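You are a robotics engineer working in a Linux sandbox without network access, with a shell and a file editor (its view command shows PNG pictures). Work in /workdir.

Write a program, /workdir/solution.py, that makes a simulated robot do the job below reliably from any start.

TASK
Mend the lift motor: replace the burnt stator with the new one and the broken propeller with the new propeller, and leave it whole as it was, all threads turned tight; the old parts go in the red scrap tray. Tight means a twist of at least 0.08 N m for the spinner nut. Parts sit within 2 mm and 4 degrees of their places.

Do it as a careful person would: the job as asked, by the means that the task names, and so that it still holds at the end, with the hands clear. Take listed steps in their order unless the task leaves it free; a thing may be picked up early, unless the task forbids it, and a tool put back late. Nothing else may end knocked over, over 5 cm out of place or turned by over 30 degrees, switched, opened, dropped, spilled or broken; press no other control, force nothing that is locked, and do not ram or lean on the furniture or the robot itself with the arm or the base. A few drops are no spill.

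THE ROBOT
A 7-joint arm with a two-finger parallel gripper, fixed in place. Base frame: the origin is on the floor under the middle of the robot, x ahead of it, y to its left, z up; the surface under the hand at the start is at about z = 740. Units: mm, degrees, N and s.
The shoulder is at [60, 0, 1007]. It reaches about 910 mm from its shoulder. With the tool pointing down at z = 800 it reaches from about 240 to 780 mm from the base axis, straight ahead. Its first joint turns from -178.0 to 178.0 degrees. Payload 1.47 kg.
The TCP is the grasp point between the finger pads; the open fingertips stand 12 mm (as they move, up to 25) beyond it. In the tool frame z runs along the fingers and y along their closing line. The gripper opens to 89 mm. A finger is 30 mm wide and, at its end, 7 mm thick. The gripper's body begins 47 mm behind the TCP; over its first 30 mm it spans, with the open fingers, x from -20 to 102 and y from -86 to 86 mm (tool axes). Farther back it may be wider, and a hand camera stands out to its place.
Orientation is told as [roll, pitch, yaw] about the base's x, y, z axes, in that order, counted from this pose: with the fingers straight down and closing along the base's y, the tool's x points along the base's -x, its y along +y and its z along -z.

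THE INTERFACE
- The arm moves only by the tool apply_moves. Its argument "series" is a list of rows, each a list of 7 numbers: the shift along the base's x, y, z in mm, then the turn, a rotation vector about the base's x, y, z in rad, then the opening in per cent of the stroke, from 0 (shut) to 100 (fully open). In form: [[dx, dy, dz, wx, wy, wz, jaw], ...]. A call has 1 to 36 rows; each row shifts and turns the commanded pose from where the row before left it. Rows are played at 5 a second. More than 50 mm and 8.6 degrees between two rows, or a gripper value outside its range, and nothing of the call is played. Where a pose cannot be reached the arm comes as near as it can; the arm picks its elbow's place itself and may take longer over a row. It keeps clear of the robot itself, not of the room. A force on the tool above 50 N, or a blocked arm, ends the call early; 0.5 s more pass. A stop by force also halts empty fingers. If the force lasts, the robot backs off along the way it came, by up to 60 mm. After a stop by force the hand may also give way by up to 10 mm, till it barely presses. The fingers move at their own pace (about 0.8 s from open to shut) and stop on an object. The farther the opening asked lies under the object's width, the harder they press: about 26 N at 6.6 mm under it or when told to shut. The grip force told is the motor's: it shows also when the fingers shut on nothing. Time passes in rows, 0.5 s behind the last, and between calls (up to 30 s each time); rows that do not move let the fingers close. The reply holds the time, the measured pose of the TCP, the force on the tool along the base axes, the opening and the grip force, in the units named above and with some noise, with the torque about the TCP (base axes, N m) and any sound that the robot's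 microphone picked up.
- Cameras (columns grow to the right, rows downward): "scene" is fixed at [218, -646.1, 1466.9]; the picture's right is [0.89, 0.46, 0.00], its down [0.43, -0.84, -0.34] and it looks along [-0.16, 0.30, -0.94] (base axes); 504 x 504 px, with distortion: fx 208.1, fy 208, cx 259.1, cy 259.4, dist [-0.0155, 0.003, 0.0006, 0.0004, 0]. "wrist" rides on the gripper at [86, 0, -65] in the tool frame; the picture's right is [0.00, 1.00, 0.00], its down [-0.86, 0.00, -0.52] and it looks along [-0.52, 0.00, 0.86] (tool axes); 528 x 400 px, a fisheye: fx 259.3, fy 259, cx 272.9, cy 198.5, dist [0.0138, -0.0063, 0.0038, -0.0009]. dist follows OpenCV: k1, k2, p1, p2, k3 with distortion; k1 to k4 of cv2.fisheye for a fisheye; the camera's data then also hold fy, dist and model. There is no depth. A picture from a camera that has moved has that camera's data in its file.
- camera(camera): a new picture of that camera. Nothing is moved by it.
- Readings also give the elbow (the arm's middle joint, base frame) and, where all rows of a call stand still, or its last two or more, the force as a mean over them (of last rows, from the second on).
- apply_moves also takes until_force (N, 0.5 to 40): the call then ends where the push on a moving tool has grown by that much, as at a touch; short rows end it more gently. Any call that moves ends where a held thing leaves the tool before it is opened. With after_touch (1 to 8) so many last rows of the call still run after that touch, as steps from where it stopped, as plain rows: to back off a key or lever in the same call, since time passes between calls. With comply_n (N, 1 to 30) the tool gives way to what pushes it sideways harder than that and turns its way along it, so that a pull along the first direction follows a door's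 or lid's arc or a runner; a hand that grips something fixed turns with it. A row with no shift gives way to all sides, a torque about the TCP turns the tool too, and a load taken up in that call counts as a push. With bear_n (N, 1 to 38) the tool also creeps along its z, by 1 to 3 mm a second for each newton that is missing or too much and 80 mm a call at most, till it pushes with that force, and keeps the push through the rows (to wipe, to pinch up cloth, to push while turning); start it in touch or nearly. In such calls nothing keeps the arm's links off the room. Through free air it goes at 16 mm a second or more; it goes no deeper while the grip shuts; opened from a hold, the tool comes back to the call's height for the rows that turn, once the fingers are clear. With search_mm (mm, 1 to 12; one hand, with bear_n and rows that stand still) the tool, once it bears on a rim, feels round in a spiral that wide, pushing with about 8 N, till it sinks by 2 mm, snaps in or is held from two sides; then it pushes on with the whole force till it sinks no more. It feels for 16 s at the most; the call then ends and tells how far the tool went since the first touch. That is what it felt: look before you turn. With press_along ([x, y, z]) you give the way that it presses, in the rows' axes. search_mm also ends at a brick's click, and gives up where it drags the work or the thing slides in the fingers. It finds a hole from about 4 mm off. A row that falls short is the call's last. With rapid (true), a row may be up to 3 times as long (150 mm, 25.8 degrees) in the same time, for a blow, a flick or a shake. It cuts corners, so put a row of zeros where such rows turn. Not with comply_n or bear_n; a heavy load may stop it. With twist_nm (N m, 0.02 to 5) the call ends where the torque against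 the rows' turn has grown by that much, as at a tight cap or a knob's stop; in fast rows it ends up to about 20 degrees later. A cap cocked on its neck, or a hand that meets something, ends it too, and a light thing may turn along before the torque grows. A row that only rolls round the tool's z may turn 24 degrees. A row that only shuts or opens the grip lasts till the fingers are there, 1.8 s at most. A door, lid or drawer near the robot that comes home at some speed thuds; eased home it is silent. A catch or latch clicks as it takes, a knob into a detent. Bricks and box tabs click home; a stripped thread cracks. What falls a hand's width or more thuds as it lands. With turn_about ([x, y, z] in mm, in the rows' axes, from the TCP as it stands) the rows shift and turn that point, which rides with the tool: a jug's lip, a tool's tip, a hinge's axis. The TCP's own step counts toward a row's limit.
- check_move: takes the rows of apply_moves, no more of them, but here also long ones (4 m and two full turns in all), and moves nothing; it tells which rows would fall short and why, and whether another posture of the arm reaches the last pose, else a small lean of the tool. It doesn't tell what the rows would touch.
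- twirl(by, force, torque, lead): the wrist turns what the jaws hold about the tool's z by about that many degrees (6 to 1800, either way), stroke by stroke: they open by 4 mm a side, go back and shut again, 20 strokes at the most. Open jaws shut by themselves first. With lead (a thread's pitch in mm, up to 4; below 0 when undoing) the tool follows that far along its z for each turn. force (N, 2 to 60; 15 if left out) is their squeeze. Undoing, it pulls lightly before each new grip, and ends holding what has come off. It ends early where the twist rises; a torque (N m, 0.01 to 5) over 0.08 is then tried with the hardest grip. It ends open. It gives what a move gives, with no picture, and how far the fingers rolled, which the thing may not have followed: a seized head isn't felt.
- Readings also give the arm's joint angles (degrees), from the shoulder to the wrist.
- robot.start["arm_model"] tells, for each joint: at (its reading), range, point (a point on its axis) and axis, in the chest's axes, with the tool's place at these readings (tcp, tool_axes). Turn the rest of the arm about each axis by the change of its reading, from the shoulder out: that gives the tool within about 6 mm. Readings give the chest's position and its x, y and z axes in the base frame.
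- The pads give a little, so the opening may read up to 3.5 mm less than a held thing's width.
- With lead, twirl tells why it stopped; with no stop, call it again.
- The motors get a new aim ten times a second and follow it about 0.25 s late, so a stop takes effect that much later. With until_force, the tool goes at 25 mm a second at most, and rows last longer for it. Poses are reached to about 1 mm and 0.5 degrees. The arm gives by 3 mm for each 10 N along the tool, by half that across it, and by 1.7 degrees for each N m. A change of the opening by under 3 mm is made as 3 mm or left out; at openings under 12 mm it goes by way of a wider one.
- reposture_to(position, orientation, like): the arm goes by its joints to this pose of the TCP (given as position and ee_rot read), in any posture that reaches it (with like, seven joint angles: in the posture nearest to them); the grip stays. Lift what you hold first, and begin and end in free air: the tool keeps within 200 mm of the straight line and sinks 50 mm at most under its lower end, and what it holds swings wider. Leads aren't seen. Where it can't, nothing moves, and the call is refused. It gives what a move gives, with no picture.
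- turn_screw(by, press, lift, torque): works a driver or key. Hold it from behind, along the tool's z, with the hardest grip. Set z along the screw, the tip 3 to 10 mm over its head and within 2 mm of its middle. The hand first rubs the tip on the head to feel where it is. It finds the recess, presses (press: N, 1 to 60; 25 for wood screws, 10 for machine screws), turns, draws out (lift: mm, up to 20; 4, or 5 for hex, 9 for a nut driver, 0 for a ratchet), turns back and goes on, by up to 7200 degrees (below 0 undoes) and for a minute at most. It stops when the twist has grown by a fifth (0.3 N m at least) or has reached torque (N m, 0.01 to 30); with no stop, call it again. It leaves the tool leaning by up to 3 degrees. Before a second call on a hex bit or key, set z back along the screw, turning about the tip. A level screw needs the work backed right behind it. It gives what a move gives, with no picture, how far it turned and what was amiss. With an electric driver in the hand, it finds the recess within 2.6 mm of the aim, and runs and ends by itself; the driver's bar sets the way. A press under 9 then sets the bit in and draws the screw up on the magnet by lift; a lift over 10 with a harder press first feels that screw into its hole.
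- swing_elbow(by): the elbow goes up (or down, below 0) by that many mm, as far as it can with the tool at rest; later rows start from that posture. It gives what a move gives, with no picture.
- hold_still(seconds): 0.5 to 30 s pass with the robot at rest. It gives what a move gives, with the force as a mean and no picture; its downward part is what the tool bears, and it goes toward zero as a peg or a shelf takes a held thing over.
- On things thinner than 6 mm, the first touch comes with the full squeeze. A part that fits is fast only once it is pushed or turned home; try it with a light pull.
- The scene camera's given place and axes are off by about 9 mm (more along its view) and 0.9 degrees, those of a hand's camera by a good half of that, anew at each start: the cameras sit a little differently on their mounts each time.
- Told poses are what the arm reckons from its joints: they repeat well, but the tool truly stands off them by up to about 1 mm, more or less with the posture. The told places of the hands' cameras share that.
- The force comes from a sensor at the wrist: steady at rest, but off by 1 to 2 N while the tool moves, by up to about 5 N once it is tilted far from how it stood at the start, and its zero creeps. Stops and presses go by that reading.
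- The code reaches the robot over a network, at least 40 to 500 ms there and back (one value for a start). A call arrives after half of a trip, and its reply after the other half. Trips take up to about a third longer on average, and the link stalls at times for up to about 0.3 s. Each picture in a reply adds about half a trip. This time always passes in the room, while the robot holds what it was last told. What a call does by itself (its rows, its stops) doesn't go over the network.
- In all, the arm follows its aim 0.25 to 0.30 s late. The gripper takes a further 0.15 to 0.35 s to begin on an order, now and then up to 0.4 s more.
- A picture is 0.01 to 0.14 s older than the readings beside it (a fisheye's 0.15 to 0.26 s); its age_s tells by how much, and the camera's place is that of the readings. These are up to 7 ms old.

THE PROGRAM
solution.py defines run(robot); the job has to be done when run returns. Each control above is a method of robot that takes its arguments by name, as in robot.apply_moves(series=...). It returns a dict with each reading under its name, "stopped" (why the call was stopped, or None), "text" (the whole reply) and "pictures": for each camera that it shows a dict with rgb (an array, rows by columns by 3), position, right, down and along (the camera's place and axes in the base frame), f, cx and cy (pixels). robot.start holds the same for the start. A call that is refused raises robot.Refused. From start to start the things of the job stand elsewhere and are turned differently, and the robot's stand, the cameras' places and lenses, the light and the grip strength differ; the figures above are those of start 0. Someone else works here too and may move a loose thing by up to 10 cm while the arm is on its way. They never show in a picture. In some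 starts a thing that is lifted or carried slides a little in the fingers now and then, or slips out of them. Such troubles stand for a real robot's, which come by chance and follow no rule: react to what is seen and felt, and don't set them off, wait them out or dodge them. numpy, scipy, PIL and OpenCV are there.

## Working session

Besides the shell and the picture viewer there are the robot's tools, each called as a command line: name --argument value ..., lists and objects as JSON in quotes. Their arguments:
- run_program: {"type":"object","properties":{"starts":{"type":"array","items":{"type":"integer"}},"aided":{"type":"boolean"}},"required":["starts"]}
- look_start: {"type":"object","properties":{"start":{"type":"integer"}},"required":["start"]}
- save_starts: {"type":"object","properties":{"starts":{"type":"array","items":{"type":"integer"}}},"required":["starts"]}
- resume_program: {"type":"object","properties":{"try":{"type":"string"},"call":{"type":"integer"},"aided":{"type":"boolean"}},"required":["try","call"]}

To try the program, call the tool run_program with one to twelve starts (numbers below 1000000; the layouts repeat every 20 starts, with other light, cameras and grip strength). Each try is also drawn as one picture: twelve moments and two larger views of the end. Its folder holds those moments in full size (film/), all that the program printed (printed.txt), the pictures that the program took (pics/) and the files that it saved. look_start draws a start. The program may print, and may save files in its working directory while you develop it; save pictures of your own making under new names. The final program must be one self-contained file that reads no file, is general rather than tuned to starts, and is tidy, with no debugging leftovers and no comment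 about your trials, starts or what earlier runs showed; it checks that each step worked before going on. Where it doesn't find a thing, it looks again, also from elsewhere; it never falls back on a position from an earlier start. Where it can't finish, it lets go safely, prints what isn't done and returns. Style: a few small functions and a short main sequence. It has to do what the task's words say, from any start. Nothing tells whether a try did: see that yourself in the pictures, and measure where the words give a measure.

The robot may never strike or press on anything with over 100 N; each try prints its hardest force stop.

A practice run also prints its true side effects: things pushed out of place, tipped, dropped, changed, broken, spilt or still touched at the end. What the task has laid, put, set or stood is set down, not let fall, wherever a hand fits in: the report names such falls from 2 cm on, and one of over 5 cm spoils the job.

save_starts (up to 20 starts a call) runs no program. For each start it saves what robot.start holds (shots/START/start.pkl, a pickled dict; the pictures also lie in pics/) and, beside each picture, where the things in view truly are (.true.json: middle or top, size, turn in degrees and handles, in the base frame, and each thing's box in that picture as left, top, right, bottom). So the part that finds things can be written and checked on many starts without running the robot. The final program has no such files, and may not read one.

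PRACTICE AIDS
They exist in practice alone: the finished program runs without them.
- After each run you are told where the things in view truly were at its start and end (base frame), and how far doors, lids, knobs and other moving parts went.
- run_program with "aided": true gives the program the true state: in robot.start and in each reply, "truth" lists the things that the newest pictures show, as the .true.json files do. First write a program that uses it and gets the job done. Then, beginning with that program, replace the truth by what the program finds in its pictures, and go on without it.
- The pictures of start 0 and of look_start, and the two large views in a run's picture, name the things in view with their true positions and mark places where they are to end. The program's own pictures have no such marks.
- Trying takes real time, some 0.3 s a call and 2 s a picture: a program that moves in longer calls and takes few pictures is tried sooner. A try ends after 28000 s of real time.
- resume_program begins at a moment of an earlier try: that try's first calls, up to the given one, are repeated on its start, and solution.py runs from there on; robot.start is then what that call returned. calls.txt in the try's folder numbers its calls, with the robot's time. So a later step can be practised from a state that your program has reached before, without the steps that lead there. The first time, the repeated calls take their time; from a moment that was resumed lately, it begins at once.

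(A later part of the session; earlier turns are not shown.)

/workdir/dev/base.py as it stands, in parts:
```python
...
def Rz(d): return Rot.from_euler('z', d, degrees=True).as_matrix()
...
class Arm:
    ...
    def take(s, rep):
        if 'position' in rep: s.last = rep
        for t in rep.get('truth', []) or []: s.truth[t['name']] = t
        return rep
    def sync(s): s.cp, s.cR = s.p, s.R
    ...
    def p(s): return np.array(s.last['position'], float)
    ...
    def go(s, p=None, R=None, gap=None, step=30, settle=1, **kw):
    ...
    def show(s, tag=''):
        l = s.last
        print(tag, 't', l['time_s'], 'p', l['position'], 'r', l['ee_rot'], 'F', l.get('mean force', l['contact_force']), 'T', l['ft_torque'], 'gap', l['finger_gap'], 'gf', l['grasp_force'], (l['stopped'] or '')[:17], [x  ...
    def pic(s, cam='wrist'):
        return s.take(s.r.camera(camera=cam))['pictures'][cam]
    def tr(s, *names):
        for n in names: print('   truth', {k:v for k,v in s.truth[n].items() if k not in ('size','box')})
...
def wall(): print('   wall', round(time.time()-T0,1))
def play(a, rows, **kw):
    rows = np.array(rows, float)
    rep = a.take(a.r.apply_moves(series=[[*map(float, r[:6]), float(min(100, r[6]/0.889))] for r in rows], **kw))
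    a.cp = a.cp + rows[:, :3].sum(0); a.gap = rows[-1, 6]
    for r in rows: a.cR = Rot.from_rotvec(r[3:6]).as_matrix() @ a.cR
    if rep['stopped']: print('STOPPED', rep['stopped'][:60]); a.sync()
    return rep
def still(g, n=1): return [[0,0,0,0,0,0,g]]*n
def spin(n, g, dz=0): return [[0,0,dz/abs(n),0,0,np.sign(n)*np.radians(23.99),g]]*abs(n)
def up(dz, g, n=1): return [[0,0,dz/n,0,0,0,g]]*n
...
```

```bash
cd /workdir; cat > dev/e12.py <<'E'
def run(robot):
    a = Arm(robot); wall()
    for k in range(4):
        play(a, still(28) + spin(12, 28) + still(0) + spin(-12, 0, -1.0) + still(0, 2)); a.show('stroke %d' % k)
    a.pic(); a.tr('spinner nut', 'new propeller', 'propeller collar')
    play(a, still(28) + spin(12, 28) + still(0)); a.show('regrip')
    for k in range(4):
        rows = [[0,0,-1.25*6/360,0,0,-np.radians(6),0]]*12
        rep = play(a, rows + still(0,2), twist_nm=0.04); a.show('slow %d' % k)
        if rep['stopped']: break
    else:
        play(a, still(28) + spin(12, 28) + still(0)); a.show('regrip')
        for k in range(4):
            rep = play(a, rows + still(0,2), twist_nm=0.04); a.show('slow %d' % k)
            if rep['stopped']: break
    a.pic(); a.tr('spinner nut', 'new propeller', 'propeller collar', 'motor bell')
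    for k in range(10):
        play(a, [[0,0,0,0,0,-np.radians(3),0]] + still(0,2)); a.show('step %d' % k)
        if a.last['ft_torque'][2] > 0.17: break
    a.pic(); a.tr('spinner nut', 'new propeller', 'propeller collar', 'motor bell')
    play(a, still(36)); a.show('open'); play(a, up(40,36,2)); a.show('up')
    a.pic(); a.tr('spinner nut', 'new propeller', 'propeller collar', 'motor bell')
E
cat dev/base.py dev/e12.py > solution.py
```

```text
(no output)
```

resume_program --try "014_start6" --call 177 --aided true

```text
start 6: the program ran to its end; ended at 387 s after 28 calls; force stops 0; side effects: none; picture: runs/015_start6/film.png
truly, at the start (base frame, mm): new stator middle [611.0, -386.0, 756.0], turned -90.0 degrees; new propeller middle [610.0, -291.0, 766.0], turned 135.0 degrees; propeller collar middle [436.0, -401.0, 816.0], turned -135.0 degrees; motor bell middle [436.0, -401.0, 802.0], turned -135.0 degrees; spinner nut middle [436.0, -401.0, 833.0], turned -135.0 degrees; burnt stator middle [436.0, -401.0, 785.0], turned -135.0 degrees; broken propeller middle [445.0, -389.0, 806.0], turned -127.0 degrees; lift scrap top [314.0, -573.0, 753.0], turned -135.0 degrees; motor test block middle [436.0, -401.0, 771.0], turned -135.0 degrees; red scrap tray middle [314.0, -573.0, 761.0], turned -135.0 degrees; blue project board middle [461.0, -426.0, 756.0], turned -135.0 degrees
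truly, at the end (base frame, mm): new stator middle [436.0, -401.0, 785.0], turned -103.0 degrees; new propeller middle [436.0, -401.0, 806.0], turned 63.0 degrees; propeller collar middle [436.0, -401.0, 816.0], turned -135.0 degrees; motor bell middle [436.0, -401.0, 802.0], turned -135.0 degrees; spinner nut middle [436.0, -401.0, 834.0], turned -48.0 degrees; burnt stator middle [330.0, -558.0, 760.0], turned -135.0 degrees; broken propeller middle [294.0, -591.0, 758.0], turned -46.0 degrees; lift scrap top [312.0, -575.0, 753.0], turned -135.0 degrees; motor test block middle [436.0, -401.0, 771.0], turned -135.0 degrees; blue project board middle [461.0, -426.0, 756.0], turned -135.0 degrees; red scrap tray middle [312.0, -575.0, 761.0], turned -135.0 degrees; lift motor leaflet middle [656.0, -599.0, 873.0], turned -137.0 degrees
0]}
step 0 t 373.4 p [435.9, -401.4, 849.7] r [-0.2, 0.1, -178.1] F [0.04, -0.42, 0.04] T [0.12, 0.0, 0.0] gap 19.6 gf 28.1  []
step 1 t 374.6 p [436.0, -401.3, 849.6] r [-0.2, 0.0, 178.9] F [-0.01, -0.56, 0.18] T [0.07, 0.0, 0.01] gap 19.6 gf 27.8  []
step 2 t 375.8 p [436.0, -401.3, 849.6] r [-0.2, 0.1, 175.8] F [0.15, -0.14, -0.01] T [0.07, -0.04, 0.0] gap 19.6 gf 27.3  []
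step 3 t 377.0 p [436.0, -401.3, 849.6] r [-0.2, 0.1, 172.7] F [-0.05, -0.32, -0.01] T [0.05, -0.04, 0.03] gap 19.6 gf 28.5  []
step 4 t 378.2 p [436.0, -401.3, 849.6] r [-0.2, 0.1, 169.8] F [-0.38, -0.5, -0.02] T [0.05, -0.03, 0.02] gap 19.6 gf 27.7  []
step 5 t 379.4 p [435.9, -401.3, 849.5] r [-0.2, 0.1, 166.8] F [-0.18, -0.5, 0.12] T [0.04, -0.04, 0.03] gap 19.6 gf 27.4  []
step 6 t 380.6 p [435.9, -401.3, 849.5] r [-0.2, 0.1, 163.7] F [0.03, -0.11, -0.13] T [0.05, -0.03, 0.0] gap 19.6 gf 28.2  []
step 7 t 381.8 p [435.9, -401.3, 849.5] r [-0.2, 0.1, 160.6] F [-0.29, -0.63, -0.1] T [0.06, -0.02, 0.03] gap 19.6 gf 27.6  []
step 8 t 383.0 p [435.9, -401.3, 849.5] r [-0.2, 0.1, 157.7] F [-0.3, -0.59, -0.21] T [0.09, -0.07, 0.03] gap 19.6 gf 27.9  []
step 9 t 384.2 p [435.9, -401.3, 849.5] r [-0.2, 0.1, 155.0] F [0.08, -0.17, -0.14] T [0.06, -0.03, 0.01] gap 19.6 gf 28.3  []
   truth {'name': 'spinner nut', 'centre': [436.0, -401.0, 834.0], 'yaw': -48.0, 'tilt': 0, 'foot_top_z': [821.0, 846.0]}
   truth {'name': 'new propeller', 'centre': [436.0, -401.0, 806.0], 'yaw': 63.0, 'tilt': 0, 'foot_top_z': [801.0, 812.0]}
   truth {'name': 'propeller collar', 'centre': [436.0, -401.0, 816.0], 'yaw': -135.0, 'tilt': 0, 'foot_top_z': [812.0, 820.0]}
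   truth {'name': 'motor bell', 'centre': [436.0, -401.0, 802.0], 'yaw': -135.0, 'tilt': 0, 'foot_top_z': [776.0, 828.0]}
open t 385.4 p [435.9, -401.3, 849.5] r [-0.2, 0.1, 155.0] F [-0.05, -0.26, -0.16] T [0.05, -0.05, 0.0] gap 35.6 gf 0.0  []
up t 386.4 p [435.7, -401.3, 889.4] r [-0.2, 0.2, 155.0] F [0.0, -0.4, -0.1] T [0.07, -0.01, 0.02] gap 35.6 gf 0.0  []
   truth {'name': 'spinner nut', 'centre': [436.0, -401.0, 834.0], 'yaw': -48.0, 'tilt': 0, 'foot_top_z': [821.0, 846.0]}
   truth {'name': 'new propeller', 'centre': [436.0, -401.0, 806.0], 'yaw': 63.0, 'tilt': 0, 'foot_top_z': [801.0, 812.0]}
   truth {'name': 'propeller collar', 'centre': [436.0, -401.0, 816.0], 'yaw': -135.0, 'tilt': 0, 'foot_top_z': [812.0, 820.0]}
   truth {'name': 'motor bell', 'centre': [436.0, -401.0, 802.0], 'yaw': -135.0, 'tilt': 0, 'foot_top_z': [776.0, 828.0]}
```

```bash
cd /workdir; cat runs/015*/printed.txt | cut -c1-300 | head -22
```

```text
   wall 63.5
stroke 0 t 314.2 p [436.0, -401.3, 851.4] r [0.2, 0.2, -3.0] F [0.13, -0.25, 0.1] T [0.14, -0.01, 0.0] gap 20.0 gf 27.6  []
stroke 1 t 321.6 p [435.9, -401.6, 850.3] r [0.3, 0.0, -3.2] F [0.11, -0.17, -0.1] T [0.07, 0.03, -0.01] gap 20.8 gf 27.9  []
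stroke 2 t 329.2 p [435.5, -401.5, 849.2] r [0.1, -0.1, -3.3] F [0.31, 0.17, 2.64] T [0.08, -0.04, 0.03] gap 20.0 gf 28.3  []
stroke 3 t 336.6 p [435.8, -401.3, 847.8] r [0.2, 0.0, -2.9] F [0.55, -0.14, 0.03] T [0.12, -0.05, 0.0] gap 20.4 gf 27.6  []
   truth {'name': 'spinner nut', 'centre': [436.0, -401.0, 835.0], 'yaw': 10.0, 'tilt': 0, 'foot_top_z': [822.0, 847.0]}
   truth {'name': 'new propeller', 'centre': [436.0, -401.0, 806.0], 'yaw': 64.0, 'tilt': 0, 'foot_top_z': [801.0, 812.0]}
   truth {'name': 'propeller collar', 'centre': [436.0, -401.0, 816.0], 'yaw': -135.0, 'tilt': 0, 'foot_top_z': [812.0, 820.0]}
regrip t 341.5 p [435.9, -401.1, 847.5] r [0.3, -0.1, -75.0] F [1.5, -0.6, 0.0] T [0.08, -0.05, 0.02] gap 20.8 gf 27.3  []
slow 0 t 344.9 p [436.0, -401.2, 847.3] r [0.2, 0.3, -147.0] F [0.34, -0.74, -0.05] T [0.1, 0.0, 0.02] gap 20.8 gf 28.2  []
slow 1 t 349.1 p [436.2, -401.3, 847.2] r [0.1, 0.1, 140.8] F [0.16, -0.53, 0.14] T [0.09, 0.02, 0.04] gap 20.8 gf 27.5  []
slow 2 t 353.2 p [436.1, -401.5, 847.0] r [0.4, -0.1, 69.1] F [0.2, -1.14, 0.06] T [0.09, 0.03, 0.02] gap 20.8 gf 27.9  []
slow 3 t 359.0 p [435.9, -401.3, 846.8] r [0.3, 0.1, -3.0] F [0.25, -0.75, -0.35] T [0.09, -0.08, 0.04] gap 20.4 gf 27.4  []
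regrip t 364.3 p [435.7, -400.9, 850.0] r [0.2, 0.0, -75.4] F [0.3, 1.4, 3.7] T [0.09, 0.06, -0.02] gap 20.0 gf 28.6  []
slow 0 t 369.3 p [435.8, -401.4, 849.8] r [0.1, 0.0, -147.2] F [-0.88, 1.59, 3.99] T [0.1, 0.06, -0.01] gap 20.0 gf 27.7  []
STOPPED stopped in row 6: the torque grew by the amount asked; the c
slow 1 t 372.2 p [435.8, -401.4, 849.7] r [-0.1, 0.1, -175.2] F [0.3, -0.1, 0.0] T [0.08, -0.04, 0.0] gap 19.6 gf 27.5 stopped in row 6: []
   truth {'name': 'spinner nut', 'centre': [436.0, -401.0, 834.0], 'yaw': -19.0, 'tilt': 0, 'foot_top_z': [821.0, 846.0]}
   truth {'name': 'new propeller', 'centre': [436.0, -401.0, 806.0], 'yaw': 64.0, 'tilt': 0, 'foot_top_z': [801.0, 812.0]}
   truth {'name': 'propeller collar', 'centre': [436.0, -401.0, 816.0], 'yaw': -135.0, 'tilt': 0, 'foot_top_z': [812.0, 820.0]}
   truth {'name': 'motor bell', 'centre': [436.0, -401.0, 802.0], 'yaw': -135.0, 'tilt': 0, 'foot_top_z': [776.0, 828.0]}
step 0 t 373.4 p [435.9, -401.4, 849.7] r [-0.2, 0.1, -178.1] F [0.04, -0.42, 0.04] T [0.12, 0.0, 0.0] gap 19.6 gf 28.1  []
```

```bash
cd /workdir; tail -6 runs/015*/calls.txt; cat > dev/e13.py <<'E'
def run(robot):
    a = Arm(robot); wall(); print(a.last['joint angles'])
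    m = a.p[:2]
    def J(tag): print(tag, a.last['time_s'], np.round(a.p - a.cp, 1), a.last['ee_rot'], a.last['joint angles'])
    a.go([*m, 847.5], gap=28); J('down')
    play(a, spin(4, 28) + still(28,2) + still(0)); a.show('regrip'); J('')
    play(a, spin(-8, 0, -0.5) + still(0,2), twist_nm=0.07); a.show('fast'); J('')
    if not a.last['stopped']:
        play(a, still(28) + spin(8, 28) + still(28,2) + still(0)); a.show('regrip'); J('')
        play(a, [[0,0,-6/360,0,0,-np.radians(6),0]]*32 + still(0,2), twist_nm=0.07); a.show('slow'); J('')
    a.pic(); a.tr('spinner nut', 'new propeller', 'propeller collar', 'motor bell')
    for k in range(14):
        play(a, [[0,0,0,0,0,-np.radians(2 if k < 6 else 5),0]] + still(0,2)); a.show('step %d' % k)
        if 'heard' in a.last['text']: break
        if k in (3, 7): a.pic(); a.tr('spinner nut')
    a.pic(); a.tr('spinner nut', 'new propeller', 'propeller collar', 'motor bell')
    play(a, still(36)); a.show('open'); play(a, up(40,36,2)); a.show('up'); a.sync()
    a.pic(); a.tr('spinner nut', 'new propeller', 'propeller collar', 'motor bell')
    a.go(R=Rz(135)); J('mid')
    for s in (1,1,1,1,1,1,-1,-1,-1,-1,-1,-1,-1,-1,-1,-1,-1,-1,1,1,1,1,1,1):
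        play(a, spin(s, 36)); J('spin')
E
cat dev/base.py dev/e13.py > solution.py
```

```text
200 383.0 s apply_moves
201 384.2 s apply_moves
202 384.2 s camera
203 385.4 s apply_moves
204 386.4 s apply_moves
205 386.5 s camera
```

resume_program --try "015_start6" --call 205 --aided true

```text
start 6: the program ran to its end; ended at 444 s after 51 calls; force stops 0; side effects: none; picture: runs/016_start6/film.png
truly, at the start (base frame, mm): new stator middle [611.0, -386.0, 756.0], turned -90.0 degrees; new propeller middle [610.0, -291.0, 766.0], turned 135.0 degrees; propeller collar middle [436.0, -401.0, 816.0], turned -135.0 degrees; motor bell middle [436.0, -401.0, 802.0], turned -135.0 degrees; spinner nut middle [436.0, -401.0, 833.0], turned -135.0 degrees; burnt stator middle [436.0, -401.0, 785.0], turned -135.0 degrees; broken propeller middle [445.0, -389.0, 806.0], turned -127.0 degrees; lift scrap top [314.0, -573.0, 753.0], turned -135.0 degrees; motor test block middle [436.0, -401.0, 771.0], turned -135.0 degrees; red scrap tray middle [314.0, -573.0, 761.0], turned -135.0 degrees; blue project board middle [461.0, -426.0, 756.0], turned -135.0 degrees
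truly, at the end (base frame, mm): new stator middle [436.0, -401.0, 785.0], turned -104.0 degrees; new propeller middle [436.0, -401.0, 806.0], turned 63.0 degrees; propeller collar middle [436.0, -401.0, 816.0], turned -135.0 degrees; motor bell middle [436.0, -401.0, 802.0], turned -135.0 degrees; spinner nut middle [436.0, -401.0, 833.0], turned 5.0 degrees; burnt stator middle [330.0, -558.0, 760.0], turned -135.0 degrees; broken propeller middle [294.0, -591.0, 758.0], turned -46.0 degrees; lift scrap top [312.0, -575.0, 753.0], turned -135.0 degrees; motor test block middle [436.0, -401.0, 771.0], turned -135.0 degrees; blue project board middle [461.0, -426.0, 756.0], turned -135.0 degrees; red scrap tray middle [312.0, -575.0, 761.0], turned -135.0 degrees; lift motor leaflet middle [656.0, -599.0, 873.0], turned -137.0 degrees
 -401.0, 816.0], 'yaw': -135.0, 'tilt': 0, 'foot_top_z': [812.0, 820.0]}
   truth {'name': 'motor bell', 'centre': [436.0, -401.0, 802.0], 'yaw': -135.0, 'tilt': 0, 'foot_top_z': [776.0, 828.0]}
mid 424.2 [-0.5 -0.3 -0.4] [0.0, -0.1, 134.6] [-42.3, 19.8, -5.2, 105.1, 2.1, 55.2, -2.9]
spin 424.9 [ 0.3  0.2 -0.4] [0.1, -0.1, 159.0] [-44.9, 19.8, -2.1, 105.1, 0.8, 55.1, -26.4]
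spin 425.7 [-0.3 -0.2 -0.5] [0.1, -0.1, -177.2] [-47.6, 19.7, 0.8, 105.2, -0.5, 55.1, -49.3]
spin 426.5 [ 0.1  0.3 -0.6] [0.1, -0.1, -152.9] [-50.3, 19.7, 3.9, 105.3, -1.8, 55.0, -72.7]
spin 427.3 [ 0.1  0.3 -0.3] [0.2, -0.1, -129.1] [-53.0, 19.7, 6.9, 105.4, -2.9, 54.9, -95.7]
spin 428.1 [0.1 0.3 0. ] [0.2, -0.2, -105.1] [-58.2, 20.0, 12.7, 105.4, -5.3, 55.0, -118.1]
spin 428.9 [0.4 0.3 0.2] [0.2, -0.2, -81.0] [-61.0, 20.2, 15.8, 105.4, -6.5, 55.0, -141.4]
spin 429.7 [-0.1  0.  -0.2] [0.2, -0.1, -105.4] [-57.6, 20.0, 12.0, 105.4, -5.0, 54.9, -118.1]
spin 430.5 [-0.7 -0.3  0.5] [0.1, -0.1, -129.4] [-54.4, 19.7, 8.3, 105.3, -3.5, 55.1, -95.1]
spin 431.4 [-0.2  0.   0.1] [0.1, -0.1, -153.3] [-51.1, 19.7, 4.8, 105.2, -2.0, 55.1, -72.1]
spin 432.2 [-0.1  0.  -0.4] [0.0, 0.0, -177.3] [-48.0, 19.7, 1.2, 105.1, -0.5, 55.2, -49.2]
spin 433.0 [ 0.3  0.2 -0.3] [-0.1, 0.0, 158.6] [-44.7, 19.8, -2.3, 105.1, 1.0, 55.2, -26.1]
spin 433.8 [-0.2 -0.3 -0.3] [-0.1, -0.1, 134.4] [-41.6, 19.8, -5.9, 105.1, 2.5, 55.3, -3.0]
spin 434.6 [-0.4 -0.5  0. ] [-0.1, 0.0, 110.4] [-38.5, 20.0, -9.5, 105.1, 4.0, 55.3, 19.9]
spin 435.4 [-0.2 -0.4  0.1] [-0.1, -0.1, 86.8] [-35.3, 20.2, -13.0, 105.1, 5.6, 55.3, 42.5]
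spin 436.1 [-0.2 -0.3 -0.2] [-0.1, -0.1, 62.8] [-34.6, 20.2, -13.7, 105.1, 5.8, 55.3, 66.3]
spin 437.3 [-0.1 -0.4  0.4] [-0.2, -0.1, 38.7] [-31.3, 20.4, -17.5, 105.2, 7.5, 55.3, 89.3]
spin 438.1 [-0.5 -0.7 -0.1] [-0.2, -0.2, 14.8] [-28.0, 20.9, -21.2, 105.2, 9.1, 55.3, 112.1]
spin 438.9 [ 0.  -0.4 -0.1] [-0.1, -0.2, -9.4] [-24.5, 21.4, -25.1, 105.2, 10.9, 55.5, 135.1]
spin 439.7 [-0.5 -0.3 -0.3] [-0.1, -0.1, 14.9] [-27.6, 20.9, -21.7, 105.2, 9.4, 55.4, 111.8]
spin 440.5 [-0.2 -0.1  0.6] [-0.1, -0.2, 39.0] [-30.4, 20.5, -18.5, 105.2, 7.9, 55.4, 88.7]
spin 441.3 [-0.6 -0.3  0.2] [-0.1, -0.1, 62.9] [-33.2, 20.3, -15.4, 105.1, 6.6, 55.4, 65.7]
spin 442.2 [-0.4  0.  -0.2] [0.0, -0.1, 86.9] [-35.9, 20.1, -12.3, 105.1, 5.2, 55.4, 42.7]
spin 443.0 [-0.4  0.  -0.3] [0.0, -0.1, 110.9] [-38.7, 20.0, -9.2, 105.1, 3.8, 55.4, 19.6]
spin 443.9 [-0.2  0.2 -0.5] [0.1, -0.1, 135.2] [-41.3, 19.8, -6.2, 105.1, 2.5, 55.3, -3.7]
```

```bash
cd /workdir; cat runs/016*/printed.txt | cut -c1-300 | head -44
```

```text
   wall 199.7
[-47.7, 19.4, 0.8, 104.9, -0.1, 55.5, -21.9]
down 387.8 [-0.2  0.5 -0.3] [-0.2, 0.1, 155.0] [-47.5, 22.9, 0.6, 107.5, 0.0, 49.6, -21.9]
regrip t 390.5 p [436.1, -401.2, 847.8] r [-0.1, -0.1, -109.4] F [-0.36, -0.23, 0.01] T [0.11, 0.04, 0.0] gap 20.0 gf 27.9  []
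 390.5 [0.5 0.4 0.3] [-0.1, -0.1, -109.4] [-59.9, 23.6, 14.5, 107.2, -7.6, 50.1, -112.3]
fast t 393.9 p [435.7, -401.8, 847.1] r [0.1, 0.1, 58.5] F [-0.86, -0.23, 2.53] T [0.14, 0.01, 0.0] gap 20.0 gf 28.3  []
 393.9 [ 0.1 -0.2  0.1] [0.1, 0.1, 58.5] [-32.4, 23.8, -16.0, 107.2, 8.2, 50.2, 69.0]
regrip t 398.1 p [435.8, -401.9, 846.6] r [-0.1, -0.2, -109.4] F [-0.15, -0.52, -0.34] T [0.09, -0.02, -0.01] gap 20.8 gf 27.9  []
 398.1 [ 0.2 -0.3 -0.4] [-0.1, -0.2, -109.4] [-59.9, 23.7, 14.5, 107.3, -7.8, 49.9, -112.2]
STOPPED stopped in row 18: the torque grew by the amount asked; the 
slow t 402.6 p [435.6, -401.2, 846.1] r [-0.1, 0.0, 151.5] F [0.1, -0.4, 0.0] T [0.0, -0.04, -0.05] gap 20.8 gf 27.7 stopped in row 18 []
 402.6 [0. 0. 0.] [-0.1, 0.0, 151.5] [-46.8, 23.0, -0.1, 107.4, 0.2, 49.6, -18.5]
   truth {'name': 'spinner nut', 'centre': [436.0, -401.0, 833.0], 'yaw': 25.0, 'tilt': 0, 'foot_top_z': [820.0, 845.0]}
   truth {'name': 'new propeller', 'centre': [436.0, -401.0, 806.0], 'yaw': 64.0, 'tilt': 0, 'foot_top_z': [801.0, 812.0]}
   truth {'name': 'propeller collar', 'centre': [436.0, -401.0, 816.0], 'yaw': -135.0, 'tilt': 0, 'foot_top_z': [812.0, 820.0]}
   truth {'name': 'motor bell', 'centre': [436.0, -401.0, 802.0], 'yaw': -135.0, 'tilt': 0, 'foot_top_z': [776.0, 828.0]}
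step 0 t 403.9 p [435.6, -401.2, 846.1] r [0.1, 0.0, 149.7] F [-0.05, -0.52, -0.01] T [0.0, -0.03, -0.01] gap 20.8 gf 28.2  []
step 1 t 405.1 p [435.5, -401.1, 846.1] r [0.1, 0.0, 147.7] F [-0.2, -0.33, -0.22] T [0.11, -0.03, 0.08] gap 20.8 gf 28.1  []
step 2 t 406.3 p [435.5, -401.1, 846.1] r [0.1, 0.0, 145.8] F [0.04, 0.03, -0.2] T [0.04, -0.02, 0.06] gap 20.4 gf 27.9  []
step 3 t 407.5 p [435.5, -401.0, 846.1] r [0.1, 0.0, 143.6] F [-0.15, -0.4, -0.13] T [0.09, -0.03, 0.03] gap 20.4 gf 27.7  []
   truth {'name': 'spinner nut', 'centre': [436.0, -401.0, 833.0], 'yaw': 22.0, 'tilt': 0, 'foot_top_z': [820.0, 845.0]}
step 4 t 408.8 p [435.6, -401.1, 846.1] r [-0.1, 0.0, 141.6] F [-0.17, -0.75, -0.1] T [0.11, -0.06, 0.02] gap 20.0 gf 27.3  []
step 5 t 410.0 p [435.6, -401.1, 846.0] r [-0.1, 0.0, 139.5] F [-0.26, -0.72, -0.35] T [0.04, -0.02, -0.04] gap 20.0 gf 27.9  []
step 6 t 411.1 p [435.6, -401.1, 846.0] r [-0.1, -0.1, 134.7] F [0.39, -0.4, -0.14] T [0.11, -0.02, 0.07] gap 20.0 gf 28.2  []
step 7 t 412.3 p [435.6, -401.1, 846.0] r [-0.1, -0.1, 129.8] F [-0.28, -0.94, -0.16] T [0.12, -0.04, 0.09] gap 20.0 gf 28.0  []
   truth {'name': 'spinner nut', 'centre': [436.0, -401.0, 833.0], 'yaw': 16.0, 'tilt': 0, 'foot_top_z': [820.0, 845.0]}
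step 8 t 413.6 p [435.6, -401.0, 846.0] r [-0.1, 0.0, 124.6] F [-0.17, -0.56, -0.24] T [0.09, -0.03, 0.11] gap 19.6 gf 27.6  []
step 9 t 414.8 p [435.6, -401.0, 846.0] r [-0.1, 0.0, 120.0] F [0.06, -0.56, -0.13] T [0.05, 0.02, 0.11] gap 19.6 gf 28.5  []
step 10 t 416.0 p [435.7, -401.0, 846.0] r [0.0, 0.0, 115.1] F [-0.23, -0.75, 0.0] T [0.11, -0.01, 0.34] gap 20.0 gf 27.3  []
step 11 t 417.2 p [435.7, -400.9, 846.0] r [0.0, 0.0, 110.1] F [0.04, -0.5, 0.06] T [0.07, -0.04, 0.26] gap 20.4 gf 27.3  []
step 12 t 418.4 p [435.7, -400.8, 846.0] r [0.0, 0.0, 104.8] F [-0.42, -0.8, -0.24] T [0.08, -0.03, 0.18] gap 20.8 gf 27.8  []
step 13 t 419.6 p [435.8, -400.8, 846.0] r [0.0, -0.1, 99.8] F [-0.2, -0.39, -0.19] T [0.06, -0.06, 0.15] gap 20.8 gf 27.7  []
   truth {'name': 'spinner nut', 'centre': [436.0, -401.0, 833.0], 'yaw': 5.0, 'tilt': 0, 'foot_top_z': [820.0, 845.0]}
   truth {'name': 'new propeller', 'centre': [436.0, -401.0, 806.0], 'yaw': 63.0, 'tilt': 0, 'foot_top_z': [801.0, 812.0]}
   truth {'name': 'propeller collar', 'centre': [436.0, -401.0, 816.0], 'yaw': -135.0, 'tilt': 0, 'foot_top_z': [812.0, 820.0]}
   truth {'name': 'motor bell', 'centre': [436.0, -401.0, 802.0], 'yaw': -135.0, 'tilt': 0, 'foot_top_z': [776.0, 828.0]}
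open t 420.9 p [435.7, -400.8, 846.0] r [0.0, -0.1, 99.8] F [-0.08, -0.36, -0.23] T [0.06, -0.04, 0.0] gap 36.0 gf 0.0  []
up t 422.1 p [435.8, -401.0, 886.4] r [-0.1, 0.0, 99.8] F [0.1, -0.2, -0.2] T [0.04, 0.0, 0.01] gap 36.0 gf 0.2  []
   truth {'name': 'spinner nut', 'centre': [436.0, -401.0, 833.0], 'yaw': 5.0, 'tilt': 0, 'foot_top_z': [820.0, 845.0]}
   truth {'name': 'new propeller', 'centre': [436.0, -401.0, 806.0], 'yaw': 63.0, 'tilt': 0, 'foot_top_z': [801.0, 812.0]}
   truth {'name': 'propeller collar', 'centre': [436.0, -401.0, 816.0], 'yaw': -135.0, 'tilt': 0, 'foot_top_z': [812.0, 820.0]}
   truth {'name': 'motor bell', 'centre': [436.0, -401.0, 802.0], 'yaw': -135.0, 'tilt': 0, 'foot_top_z': [776.0, 828.0]}
mid 424.2 [-0.5 -0.3 -0.4] [0.0, -0.1, 134.6] [-42.3, 19.8, -5.2, 105.1, 2.1, 55.2, -2.9]
spin 424.9 [ 0.3  0.2 -0.4] [0.1, -0.1, 159.0] [-44.9, 19.8, -2.1, 105.1, 0.8, 55.1, -26.4]
```

```bash
cd /workdir; grep -E " 40[0-4]\.[0-9] s" runs/016*/calls.txt; cat > dev/e14.py <<'E'
def run(robot):
    a = Arm(robot); wall()
    for tw in (0.15, 0.15, 0.2):
        play(a, [[0,0,0,0,0,-np.radians(3),0]]*20, twist_nm=tw); a.show('tw %.2f' % tw)
        a.pic(); a.tr('spinner nut')
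    a.take(robot.twirl(by=60, force=30, torque=0.15, lead=1.0)); a.show('twirl'); a.pic(); a.tr('spinner nut')
    a.take(robot.twirl(by=90, force=60, torque=1.0, lead=1.0)); a.show('twirl'); a.pic(); a.tr('spinner nut', 'motor bell', 'new propeller')
    a.sync()
    play(a, still(0))
    for k in range(12):
        play(a, [[0,0,0,0,0,-np.radians(4),0]]); a.show('step %d' % k)
    a.pic(); a.tr('spinner nut', 'motor bell', 'new propeller')
E
cat dev/base.py dev/e14.py > solution.py
```

```text
210 402.6 s apply_moves
211 402.7 s camera
212 403.9 s apply_moves
```

resume_program --try "016_start6" --call 211 --aided true

```text
start 6: the program ran to its end; ended at 440 s after 24 calls; force stops 0; side effects: lift nut is still touched; picture: runs/017_start6/film.png
truly, at the start (base frame, mm): new stator middle [611.0, -386.0, 756.0], turned -90.0 degrees; new propeller middle [610.0, -291.0, 766.0], turned 135.0 degrees; propeller collar middle [436.0, -401.0, 816.0], turned -135.0 degrees; motor bell middle [436.0, -401.0, 802.0], turned -135.0 degrees; spinner nut middle [436.0, -401.0, 833.0], turned -135.0 degrees; burnt stator middle [436.0, -401.0, 785.0], turned -135.0 degrees; broken propeller middle [445.0, -389.0, 806.0], turned -127.0 degrees; lift scrap top [314.0, -573.0, 753.0], turned -135.0 degrees; motor test block middle [436.0, -401.0, 771.0], turned -135.0 degrees; red scrap tray middle [314.0, -573.0, 761.0], turned -135.0 degrees; blue project board middle [461.0, -426.0, 756.0], turned -135.0 degrees
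truly, at the end (base frame, mm): new stator middle [436.0, -401.0, 785.0], turned -104.0 degrees; new propeller middle [436.0, -401.0, 806.0], turned 63.0 degrees; propeller collar middle [436.0, -401.0, 816.0], turned -135.0 degrees; motor bell middle [436.0, -401.0, 802.0], turned -135.0 degrees; spinner nut middle [436.0, -401.0, 833.0], turned 5.0 degrees; burnt stator middle [330.0, -558.0, 760.0], turned -135.0 degrees; broken propeller middle [294.0, -591.0, 758.0], turned -46.0 degrees; lift scrap top [312.0, -575.0, 753.0], turned -135.0 degrees; motor test block middle [436.0, -401.0, 771.0], turned -135.0 degrees; blue project board middle [461.0, -426.0, 756.0], turned -135.0 degrees; red scrap tray middle [312.0, -575.0, 761.0], turned -135.0 degrees; lift motor leaflet middle [656.0, -599.0, 873.0], turned -137.0 degrees; landing pad middle [137.0, -722.0, 764.0], its own corners [[139.0, -731.0, 741.0], [147.0, -606.0, 750.0], [165.0, -677.0, 830.0], [130.0, -875.0, 741.0]], 19% lying open
asked for']
   truth {'name': 'spinner nut', 'centre': [436.0, -401.0, 833.0], 'yaw': 5.0, 'tilt': 0, 'foot_top_z': [820.0, 845.0]}
twirl t 429.0 p [436.2, -401.2, 846.2] r [0.0, -0.1, 25.8] F [-0.01, -0.55, 0.03] T [0.07, 0.02, 0.01] gap 30.0 gf 0.0  ['fingers rolled: 90.0', 'strokes: 2']
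   truth {'name': 'spinner nut', 'centre': [436.0, -401.0, 833.0], 'yaw': 5.0, 'tilt': 0, 'foot_top_z': [820.0, 845.0]}
   truth {'name': 'motor bell', 'centre': [436.0, -401.0, 802.0], 'yaw': -135.0, 'tilt': 0, 'foot_top_z': [776.0, 828.0]}
   truth {'name': 'new propeller', 'centre': [436.0, -401.0, 806.0], 'yaw': 63.0, 'tilt': 0, 'foot_top_z': [801.0, 812.0]}
step 0 t 431.3 p [436.6, -401.1, 846.0] r [0.0, -0.1, 22.6] F [-0.1, -0.8, -0.2] T [0.09, -0.08, 0.34] gap 20.0 gf 28.1  []
step 1 t 432.1 p [436.7, -401.1, 846.0] r [-0.1, -0.1, 18.3] F [0.1, -1.0, -0.3] T [0.11, -0.06, 0.28] gap 20.4 gf 27.9  []
step 2 t 432.9 p [436.4, -401.2, 846.0] r [0.0, -0.1, 14.3] F [-0.4, -0.7, -0.2] T [0.1, -0.06, 0.25] gap 20.8 gf 28.0  []
step 3 t 433.6 p [436.8, -401.2, 846.0] r [0.0, -0.2, 10.2] F [0.1, -1.0, -0.4] T [0.09, -0.07, 0.18] gap 20.8 gf 27.5  []
step 4 t 434.4 p [436.4, -401.3, 846.0] r [-0.1, 0.2, 6.1] F [-0.1, 0.0, 0.1] T [0.12, -0.03, 0.12] gap 20.8 gf 28.0  []
step 5 t 435.2 p [436.1, -401.3, 846.0] r [-0.1, 0.2, 2.0] F [-0.2, -0.4, -0.2] T [0.12, -0.03, 0.11] gap 20.8 gf 28.1  []
step 6 t 436.0 p [436.4, -401.4, 846.0] r [0.0, 0.2, -2.1] F [-0.1, -0.4, -0.1] T [0.06, -0.04, 0.1] gap 20.8 gf 28.0  []
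step 7 t 436.8 p [436.1, -401.4, 846.0] r [0.0, 0.2, -6.1] F [-0.3, -0.1, -0.1] T [0.08, -0.06, 0.07] gap 20.4 gf 27.9  []
step 8 t 437.6 p [436.1, -401.4, 846.0] r [0.0, 0.2, -10.2] F [-0.3, -0.5, -0.3] T [0.06, -0.05, 0.04] gap 20.4 gf 27.9  []
step 9 t 438.4 p [436.2, -401.4, 846.0] r [0.0, 0.2, -14.1] F [-0.5, -0.5, -0.5] T [0.09, -0.05, 0.0] gap 20.0 gf 27.3  []
step 10 t 439.2 p [436.2, -401.5, 846.0] r [0.0, 0.2, -17.6] F [-0.4, -0.1, -0.3] T [0.06, -0.04, 0.22] gap 20.0 gf 28.1  []
step 11 t 440.0 p [436.4, -401.5, 846.0] r [0.0, 0.1, -21.6] F [-0.5, -0.7, -0.2] T [0.03, -0.07, 0.3] gap 20.0 gf 28.0  []
   truth {'name': 'spinner nut', 'centre': [436.0, -401.0, 833.0], 'yaw': 5.0, 'tilt': 0, 'foot_top_z': [820.0, 845.0]}
   truth {'name': 'motor bell', 'centre': [436.0, -401.0, 802.0], 'yaw': -135.0, 'tilt': 0, 'foot_top_z': [776.0, 828.0]}
   truth {'name': 'new propeller', 'centre': [436.0, -401.0, 806.0], 'yaw': 63.0, 'tilt': 0, 'foot_top_z': [801.0, 812.0]}
```

```bash
cd /workdir; cat runs/017*/printed.txt | cut -c1-400 | head -16
```

```text
   wall 32.4
STOPPED stopped in row 11: the torque grew by the amount asked; the 
tw 0.15 t 406.7 p [435.7, -401.0, 846.2] r [-0.1, 0.0, 122.8] F [0.2, 0.0, 0.1] T [0.06, -0.04, -0.1] gap 19.6 gf 27.6 stopped in row 11 []
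   truth {'name': 'spinner nut', 'centre': [436.0, -401.0, 833.0], 'yaw': 9.0, 'tilt': 0, 'foot_top_z': [820.0, 845.0]}
STOPPED stopped in row 3: the torque grew by the amount asked; the c
tw 0.15 t 408.0 p [435.7, -400.9, 846.2] r [0.0, 0.0, 117.7] F [0.0, -0.4, -0.1] T [0.07, -0.02, -0.08] gap 20.0 gf 27.9 stopped in row 3: []
   truth {'name': 'spinner nut', 'centre': [436.0, -401.0, 833.0], 'yaw': 6.0, 'tilt': 0, 'foot_top_z': [820.0, 845.0]}
STOPPED stopped in row 3: the torque grew by the amount asked; the c
tw 0.20 t 409.2 p [435.8, -401.0, 846.2] r [0.0, 0.0, 115.7] F [0.0, -0.7, -0.1] T [0.1, -0.06, -0.01] gap 20.0 gf 28.3 stopped in row 3: []
   truth {'name': 'spinner nut', 'centre': [436.0, -401.0, 833.0], 'yaw': 5.0, 'tilt': 0, 'foot_top_z': [820.0, 845.0]}
twirl t 420.7 p [435.8, -401.0, 846.2] r [0.1, -0.1, 115.9] F [-0.09, -0.48, -0.19] T [0.05, -0.03, 0.01] gap 30.0 gf 0.1 the twist at the  ['fingers rolled: 0.0', 'strokes: 2', 'stopped: the twist at the wrist rose to the torque asked for']
   truth {'name': 'spinner nut', 'centre': [436.0, -401.0, 833.0], 'yaw': 5.0, 'tilt': 0, 'foot_top_z': [820.0, 845.0]}
twirl t 429.0 p [436.2, -401.2, 846.2] r [0.0, -0.1, 25.8] F [-0.01, -0.55, 0.03] T [0.07, 0.02, 0.01] gap 30.0 gf 0.0  ['fingers rolled: 90.0', 'strokes: 2']
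   truth {'name': 'spinner nut', 'centre': [436.0, -401.0, 833.0], 'yaw': 5.0, 'tilt': 0, 'foot_top_z': [820.0, 845.0]}
   truth {'name': 'motor bell', 'centre': [436.0, -401.0, 802.0], 'yaw': -135.0, 'tilt': 0, 'foot_top_z': [776.0, 828.0]}
   truth {'name': 'new propeller', 'centre': [436.0, -401.0, 806.0], 'yaw': 63.0, 'tilt': 0, 'foot_top_z': [801.0, 812.0]}
```

```bash
cd /workdir; ls; ls dev runs view shots | head -120; cat dev/base.py
```

```text
dev
pics
runs
shots
solution.py
start0
view
dev:
base.py
e1.py
e10.py
e11.py
e12.py
e13.py
e14.py
e2.py
e3.py
e4.py
e5.py
e6.py
e7.py
e8.py
e9.py
overview.py
sheet.py

runs:
002_start1
003_start6
004_start6
005_start6
006_start6
007_start6
008_start6
009_start6
010_start6
011_start6
012_start6
013_start6
014_start6
015_start6
016_start6
017_start6

shots:
0
1
10
11
12
13
14
15
16
17
18
19
2
3
4
5
6
7
8
9

view:
a.png
b.png
scenes.png
wrists.png
import numpy as np, cv2, pickle, json
from scipy.spatial.transform import Rotation as Rot
R0 = np.diag([-1.0, 1.0, -1.0])
def Rz(d): return Rot.from_euler('z', d, degrees=True).as_matrix()
def Ry(d): return Rot.from_euler('y', d, degrees=True).as_matrix()
def Rx(d): return Rot.from_euler('x', d, degrees=True).as_matrix()
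def reach(gap): return np.interp(gap, [0,12.8,22,30,40,48.8,58,70.8,88.8],[24.6,25.1,25.1,24.6,23.7,22.8,21.3,18.1,12.3])
class Arm:
    def __init__(s, robot):
        s.r = robot; s.last = robot.start; s.gap = robot.start['finger_gap'] if robot.start['grasp_force'] < 5 else 0
        s.truth = {}; s.take(robot.start); s.sync()
    def take(s, rep):
        if 'position' in rep: s.last = rep
        for t in rep.get('truth', []) or []: s.truth[t['name']] = t
        return rep
    def sync(s): s.cp, s.cR = s.p, s.R
    @property
    def jaw(s): return float(min(100, s.gap/0.889))
    @property
    def p(s): return np.array(s.last['position'], float)
    @property
    def R(s): return Rot.from_euler('xyz', s.last['ee_rot'], degrees=True).as_matrix()
    def go(s, p=None, R=None, gap=None, step=30, settle=1, **kw):
        p = s.cp if p is None else np.array(p, float); R = s.cR if R is None else R
        d = p - s.cp; w = Rot.from_matrix(R @ s.cR.T).as_rotvec()
        if gap is not None: s.gap = gap
        n = int(max(1, np.ceil(np.linalg.norm(d)/step), np.ceil(np.degrees(np.linalg.norm(w))/8)))
        rows = [[*(d/n), *(w/n), s.jaw]]*n + [[0]*6+[s.jaw]]*settle
        s.cp, s.cR = p, R
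        while rows:
            rep = s.take(s.r.apply_moves(series=[[float(x) for x in r] for r in rows[:36]], **kw)); rows = rows[36:]
            if rep['stopped']:
                print('STOPPED', rep['stopped'][:60])
                f = np.dot(s.p - (p-d), d)/max(np.dot(d,d),1e-9); s.cp = p - d + f*d
                break
        return rep
    def rel(s, d, **kw): return s.go(s.cp + np.array(d, float), **kw)
    def z(s, z, **kw): return s.go([s.cp[0], s.cp[1], z], **kw)
    def grip(s, gap):
        s.go(gap=gap, settle=2); s.show('grip')
    def show(s, tag=''):
        l = s.last
        print(tag, 't', l['time_s'], 'p', l['position'], 'r', l['ee_rot'], 'F', l.get('mean force', l['contact_force']), 'T', l['ft_torque'], 'gap', l['finger_gap'], 'gf', l['grasp_force'], (l['stopped'] or '')[:17], [x for x in l['text'].split('\n') if x.split(':')[0] not in ('time_s','position','ee_rot','contact_force','mean force','ft_torque','finger_gap','grasp_force','joint angles','elbow',"joints allow a turn about the tool's z of",'chest position','chest axes') and x != l['stopped']])
    def pic(s, cam='wrist'):
        return s.take(s.r.camera(camera=cam))['pictures'][cam]
    def tr(s, *names):
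        for n in names: print('   truth', {k:v for k,v in s.truth[n].items() if k not in ('size','box')})
    def roll(s, deg, dz=0.0, pre=0, post=1, per=24, **kw):
        n = int(np.ceil(abs(deg)/per - 1e-6))
        rows = [[0,0,0,0,0,0,s.jaw]]*pre + [[0,0,dz/n,0,0,np.radians(deg)/n*0.9999,s.jaw]]*n + [[0,0,0,0,0,0,s.jaw]]*post
        rep = s.take(s.r.apply_moves(series=[[float(x) for x in r] for r in rows], **kw))
        s.cp = s.cp + [0,0,dz]; s.cR = Rz(deg) @ s.cR
        if rep['stopped']: print('STOPPED', rep['stopped'][:60]); s.sync()
        return rep
import time
T0 = time.time()
def wall(): print('   wall', round(time.time()-T0,1))
def play(a, rows, **kw):
    rows = np.array(rows, float)
    rep = a.take(a.r.apply_moves(series=[[*map(float, r[:6]), float(min(100, r[6]/0.889))] for r in rows], **kw))
    a.cp = a.cp + rows[:, :3].sum(0); a.gap = rows[-1, 6]
    for r in rows: a.cR = Rot.from_rotvec(r[3:6]).as_matrix() @ a.cR
    if rep['stopped']: print('STOPPED', rep['stopped'][:60]); a.sync()
    return rep
def still(g, n=1): return [[0,0,0,0,0,0,g]]*n
def spin(n, g, dz=0): return [[0,0,dz/abs(n),0,0,np.sign(n)*np.radians(23.99),g]]*abs(n)
def up(dz, g, n=1): return [[0,0,dz/n,0,0,0,g]]*n
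def seg(a, pts):
    """pts: list of (p, R, gap, step) -> rows"""
    rows = []; cp, cR = a.cp, a.cR
    for p, R, g, step in pts:
        p = np.array(p, float); d = p - cp; w = Rot.from_matrix(R @ cR.T).as_rotvec()
        n = int(max(1, np.ceil(np.linalg.norm(d)/step), np.ceil(np.degrees(np.linalg.norm(w))/8.5)))
        rows += [[*(d/n), *(w/n), g]]*n; cp, cR = p, R
    return rows
def path(a, pts, settle=1, **kw):
    rows = seg(a, pts) + still(pts[-1][2], settle)
    while rows:
        rep = play(a, rows[:36], **kw); rows = rows[36:]
        if rep['stopped']: break
    return rep
def setdown(a, z, gap, tag):
    a.z(z-3, step=2, until_force=2.5, settle=0); a.show('down '+tag); print('    expected', z); a.sync()
    play(a, still(gap)); a.show('open')
def exact(a, p, tol=0.35, tries=4):
    p = np.array(p, float)
    for i in range(tries):
        e = p - a.p
        if np.linalg.norm(e[:2]) < tol: break
        a.rel([e[0]*0.8, e[1]*0.8, 0], settle=0)
def probe(a, m, ztouch, zseat, offs, H, tag):
    for o in offs:
        xy = m + (H @ [o[0], o[1], 0])[:2]
        a.go([*xy, ztouch+3], settle=0); exact(a, [*xy, 0])
        o2 = H.T @ (a.p - [*m, 0])
        a.z(zseat-3, step=2, until_force=3, settle=0); a.show('%s off %s' % (tag, np.round(o2[:2],1))); print('    expected', ztouch, zseat)
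        if a.p[2] < zseat + 2: break
        a.rel([0,0,3], settle=0)
    a.sync()
def fix(a):
    f = np.array(a.last.get('mean force', a.last['contact_force']))
    e = a.p - f*[0.15,0.15,0.3] - a.cp
    a.cp = a.cp + np.where(abs(e) > 0.9, e, 0)
def insert(a, xy, ztouch, zseat, tag):
    a.go([*xy, ztouch+3], settle=0)
    a.z(zseat-3, step=2.5, until_force=4, settle=0); a.show(tag+' down'); print('    expected', ztouch, zseat)
    if a.p[2] > zseat + 2.5:
        play(a, still(0, 5), bear_n=8, search_mm=4); a.show(tag+' search'); a.sync(); fix(a)
```

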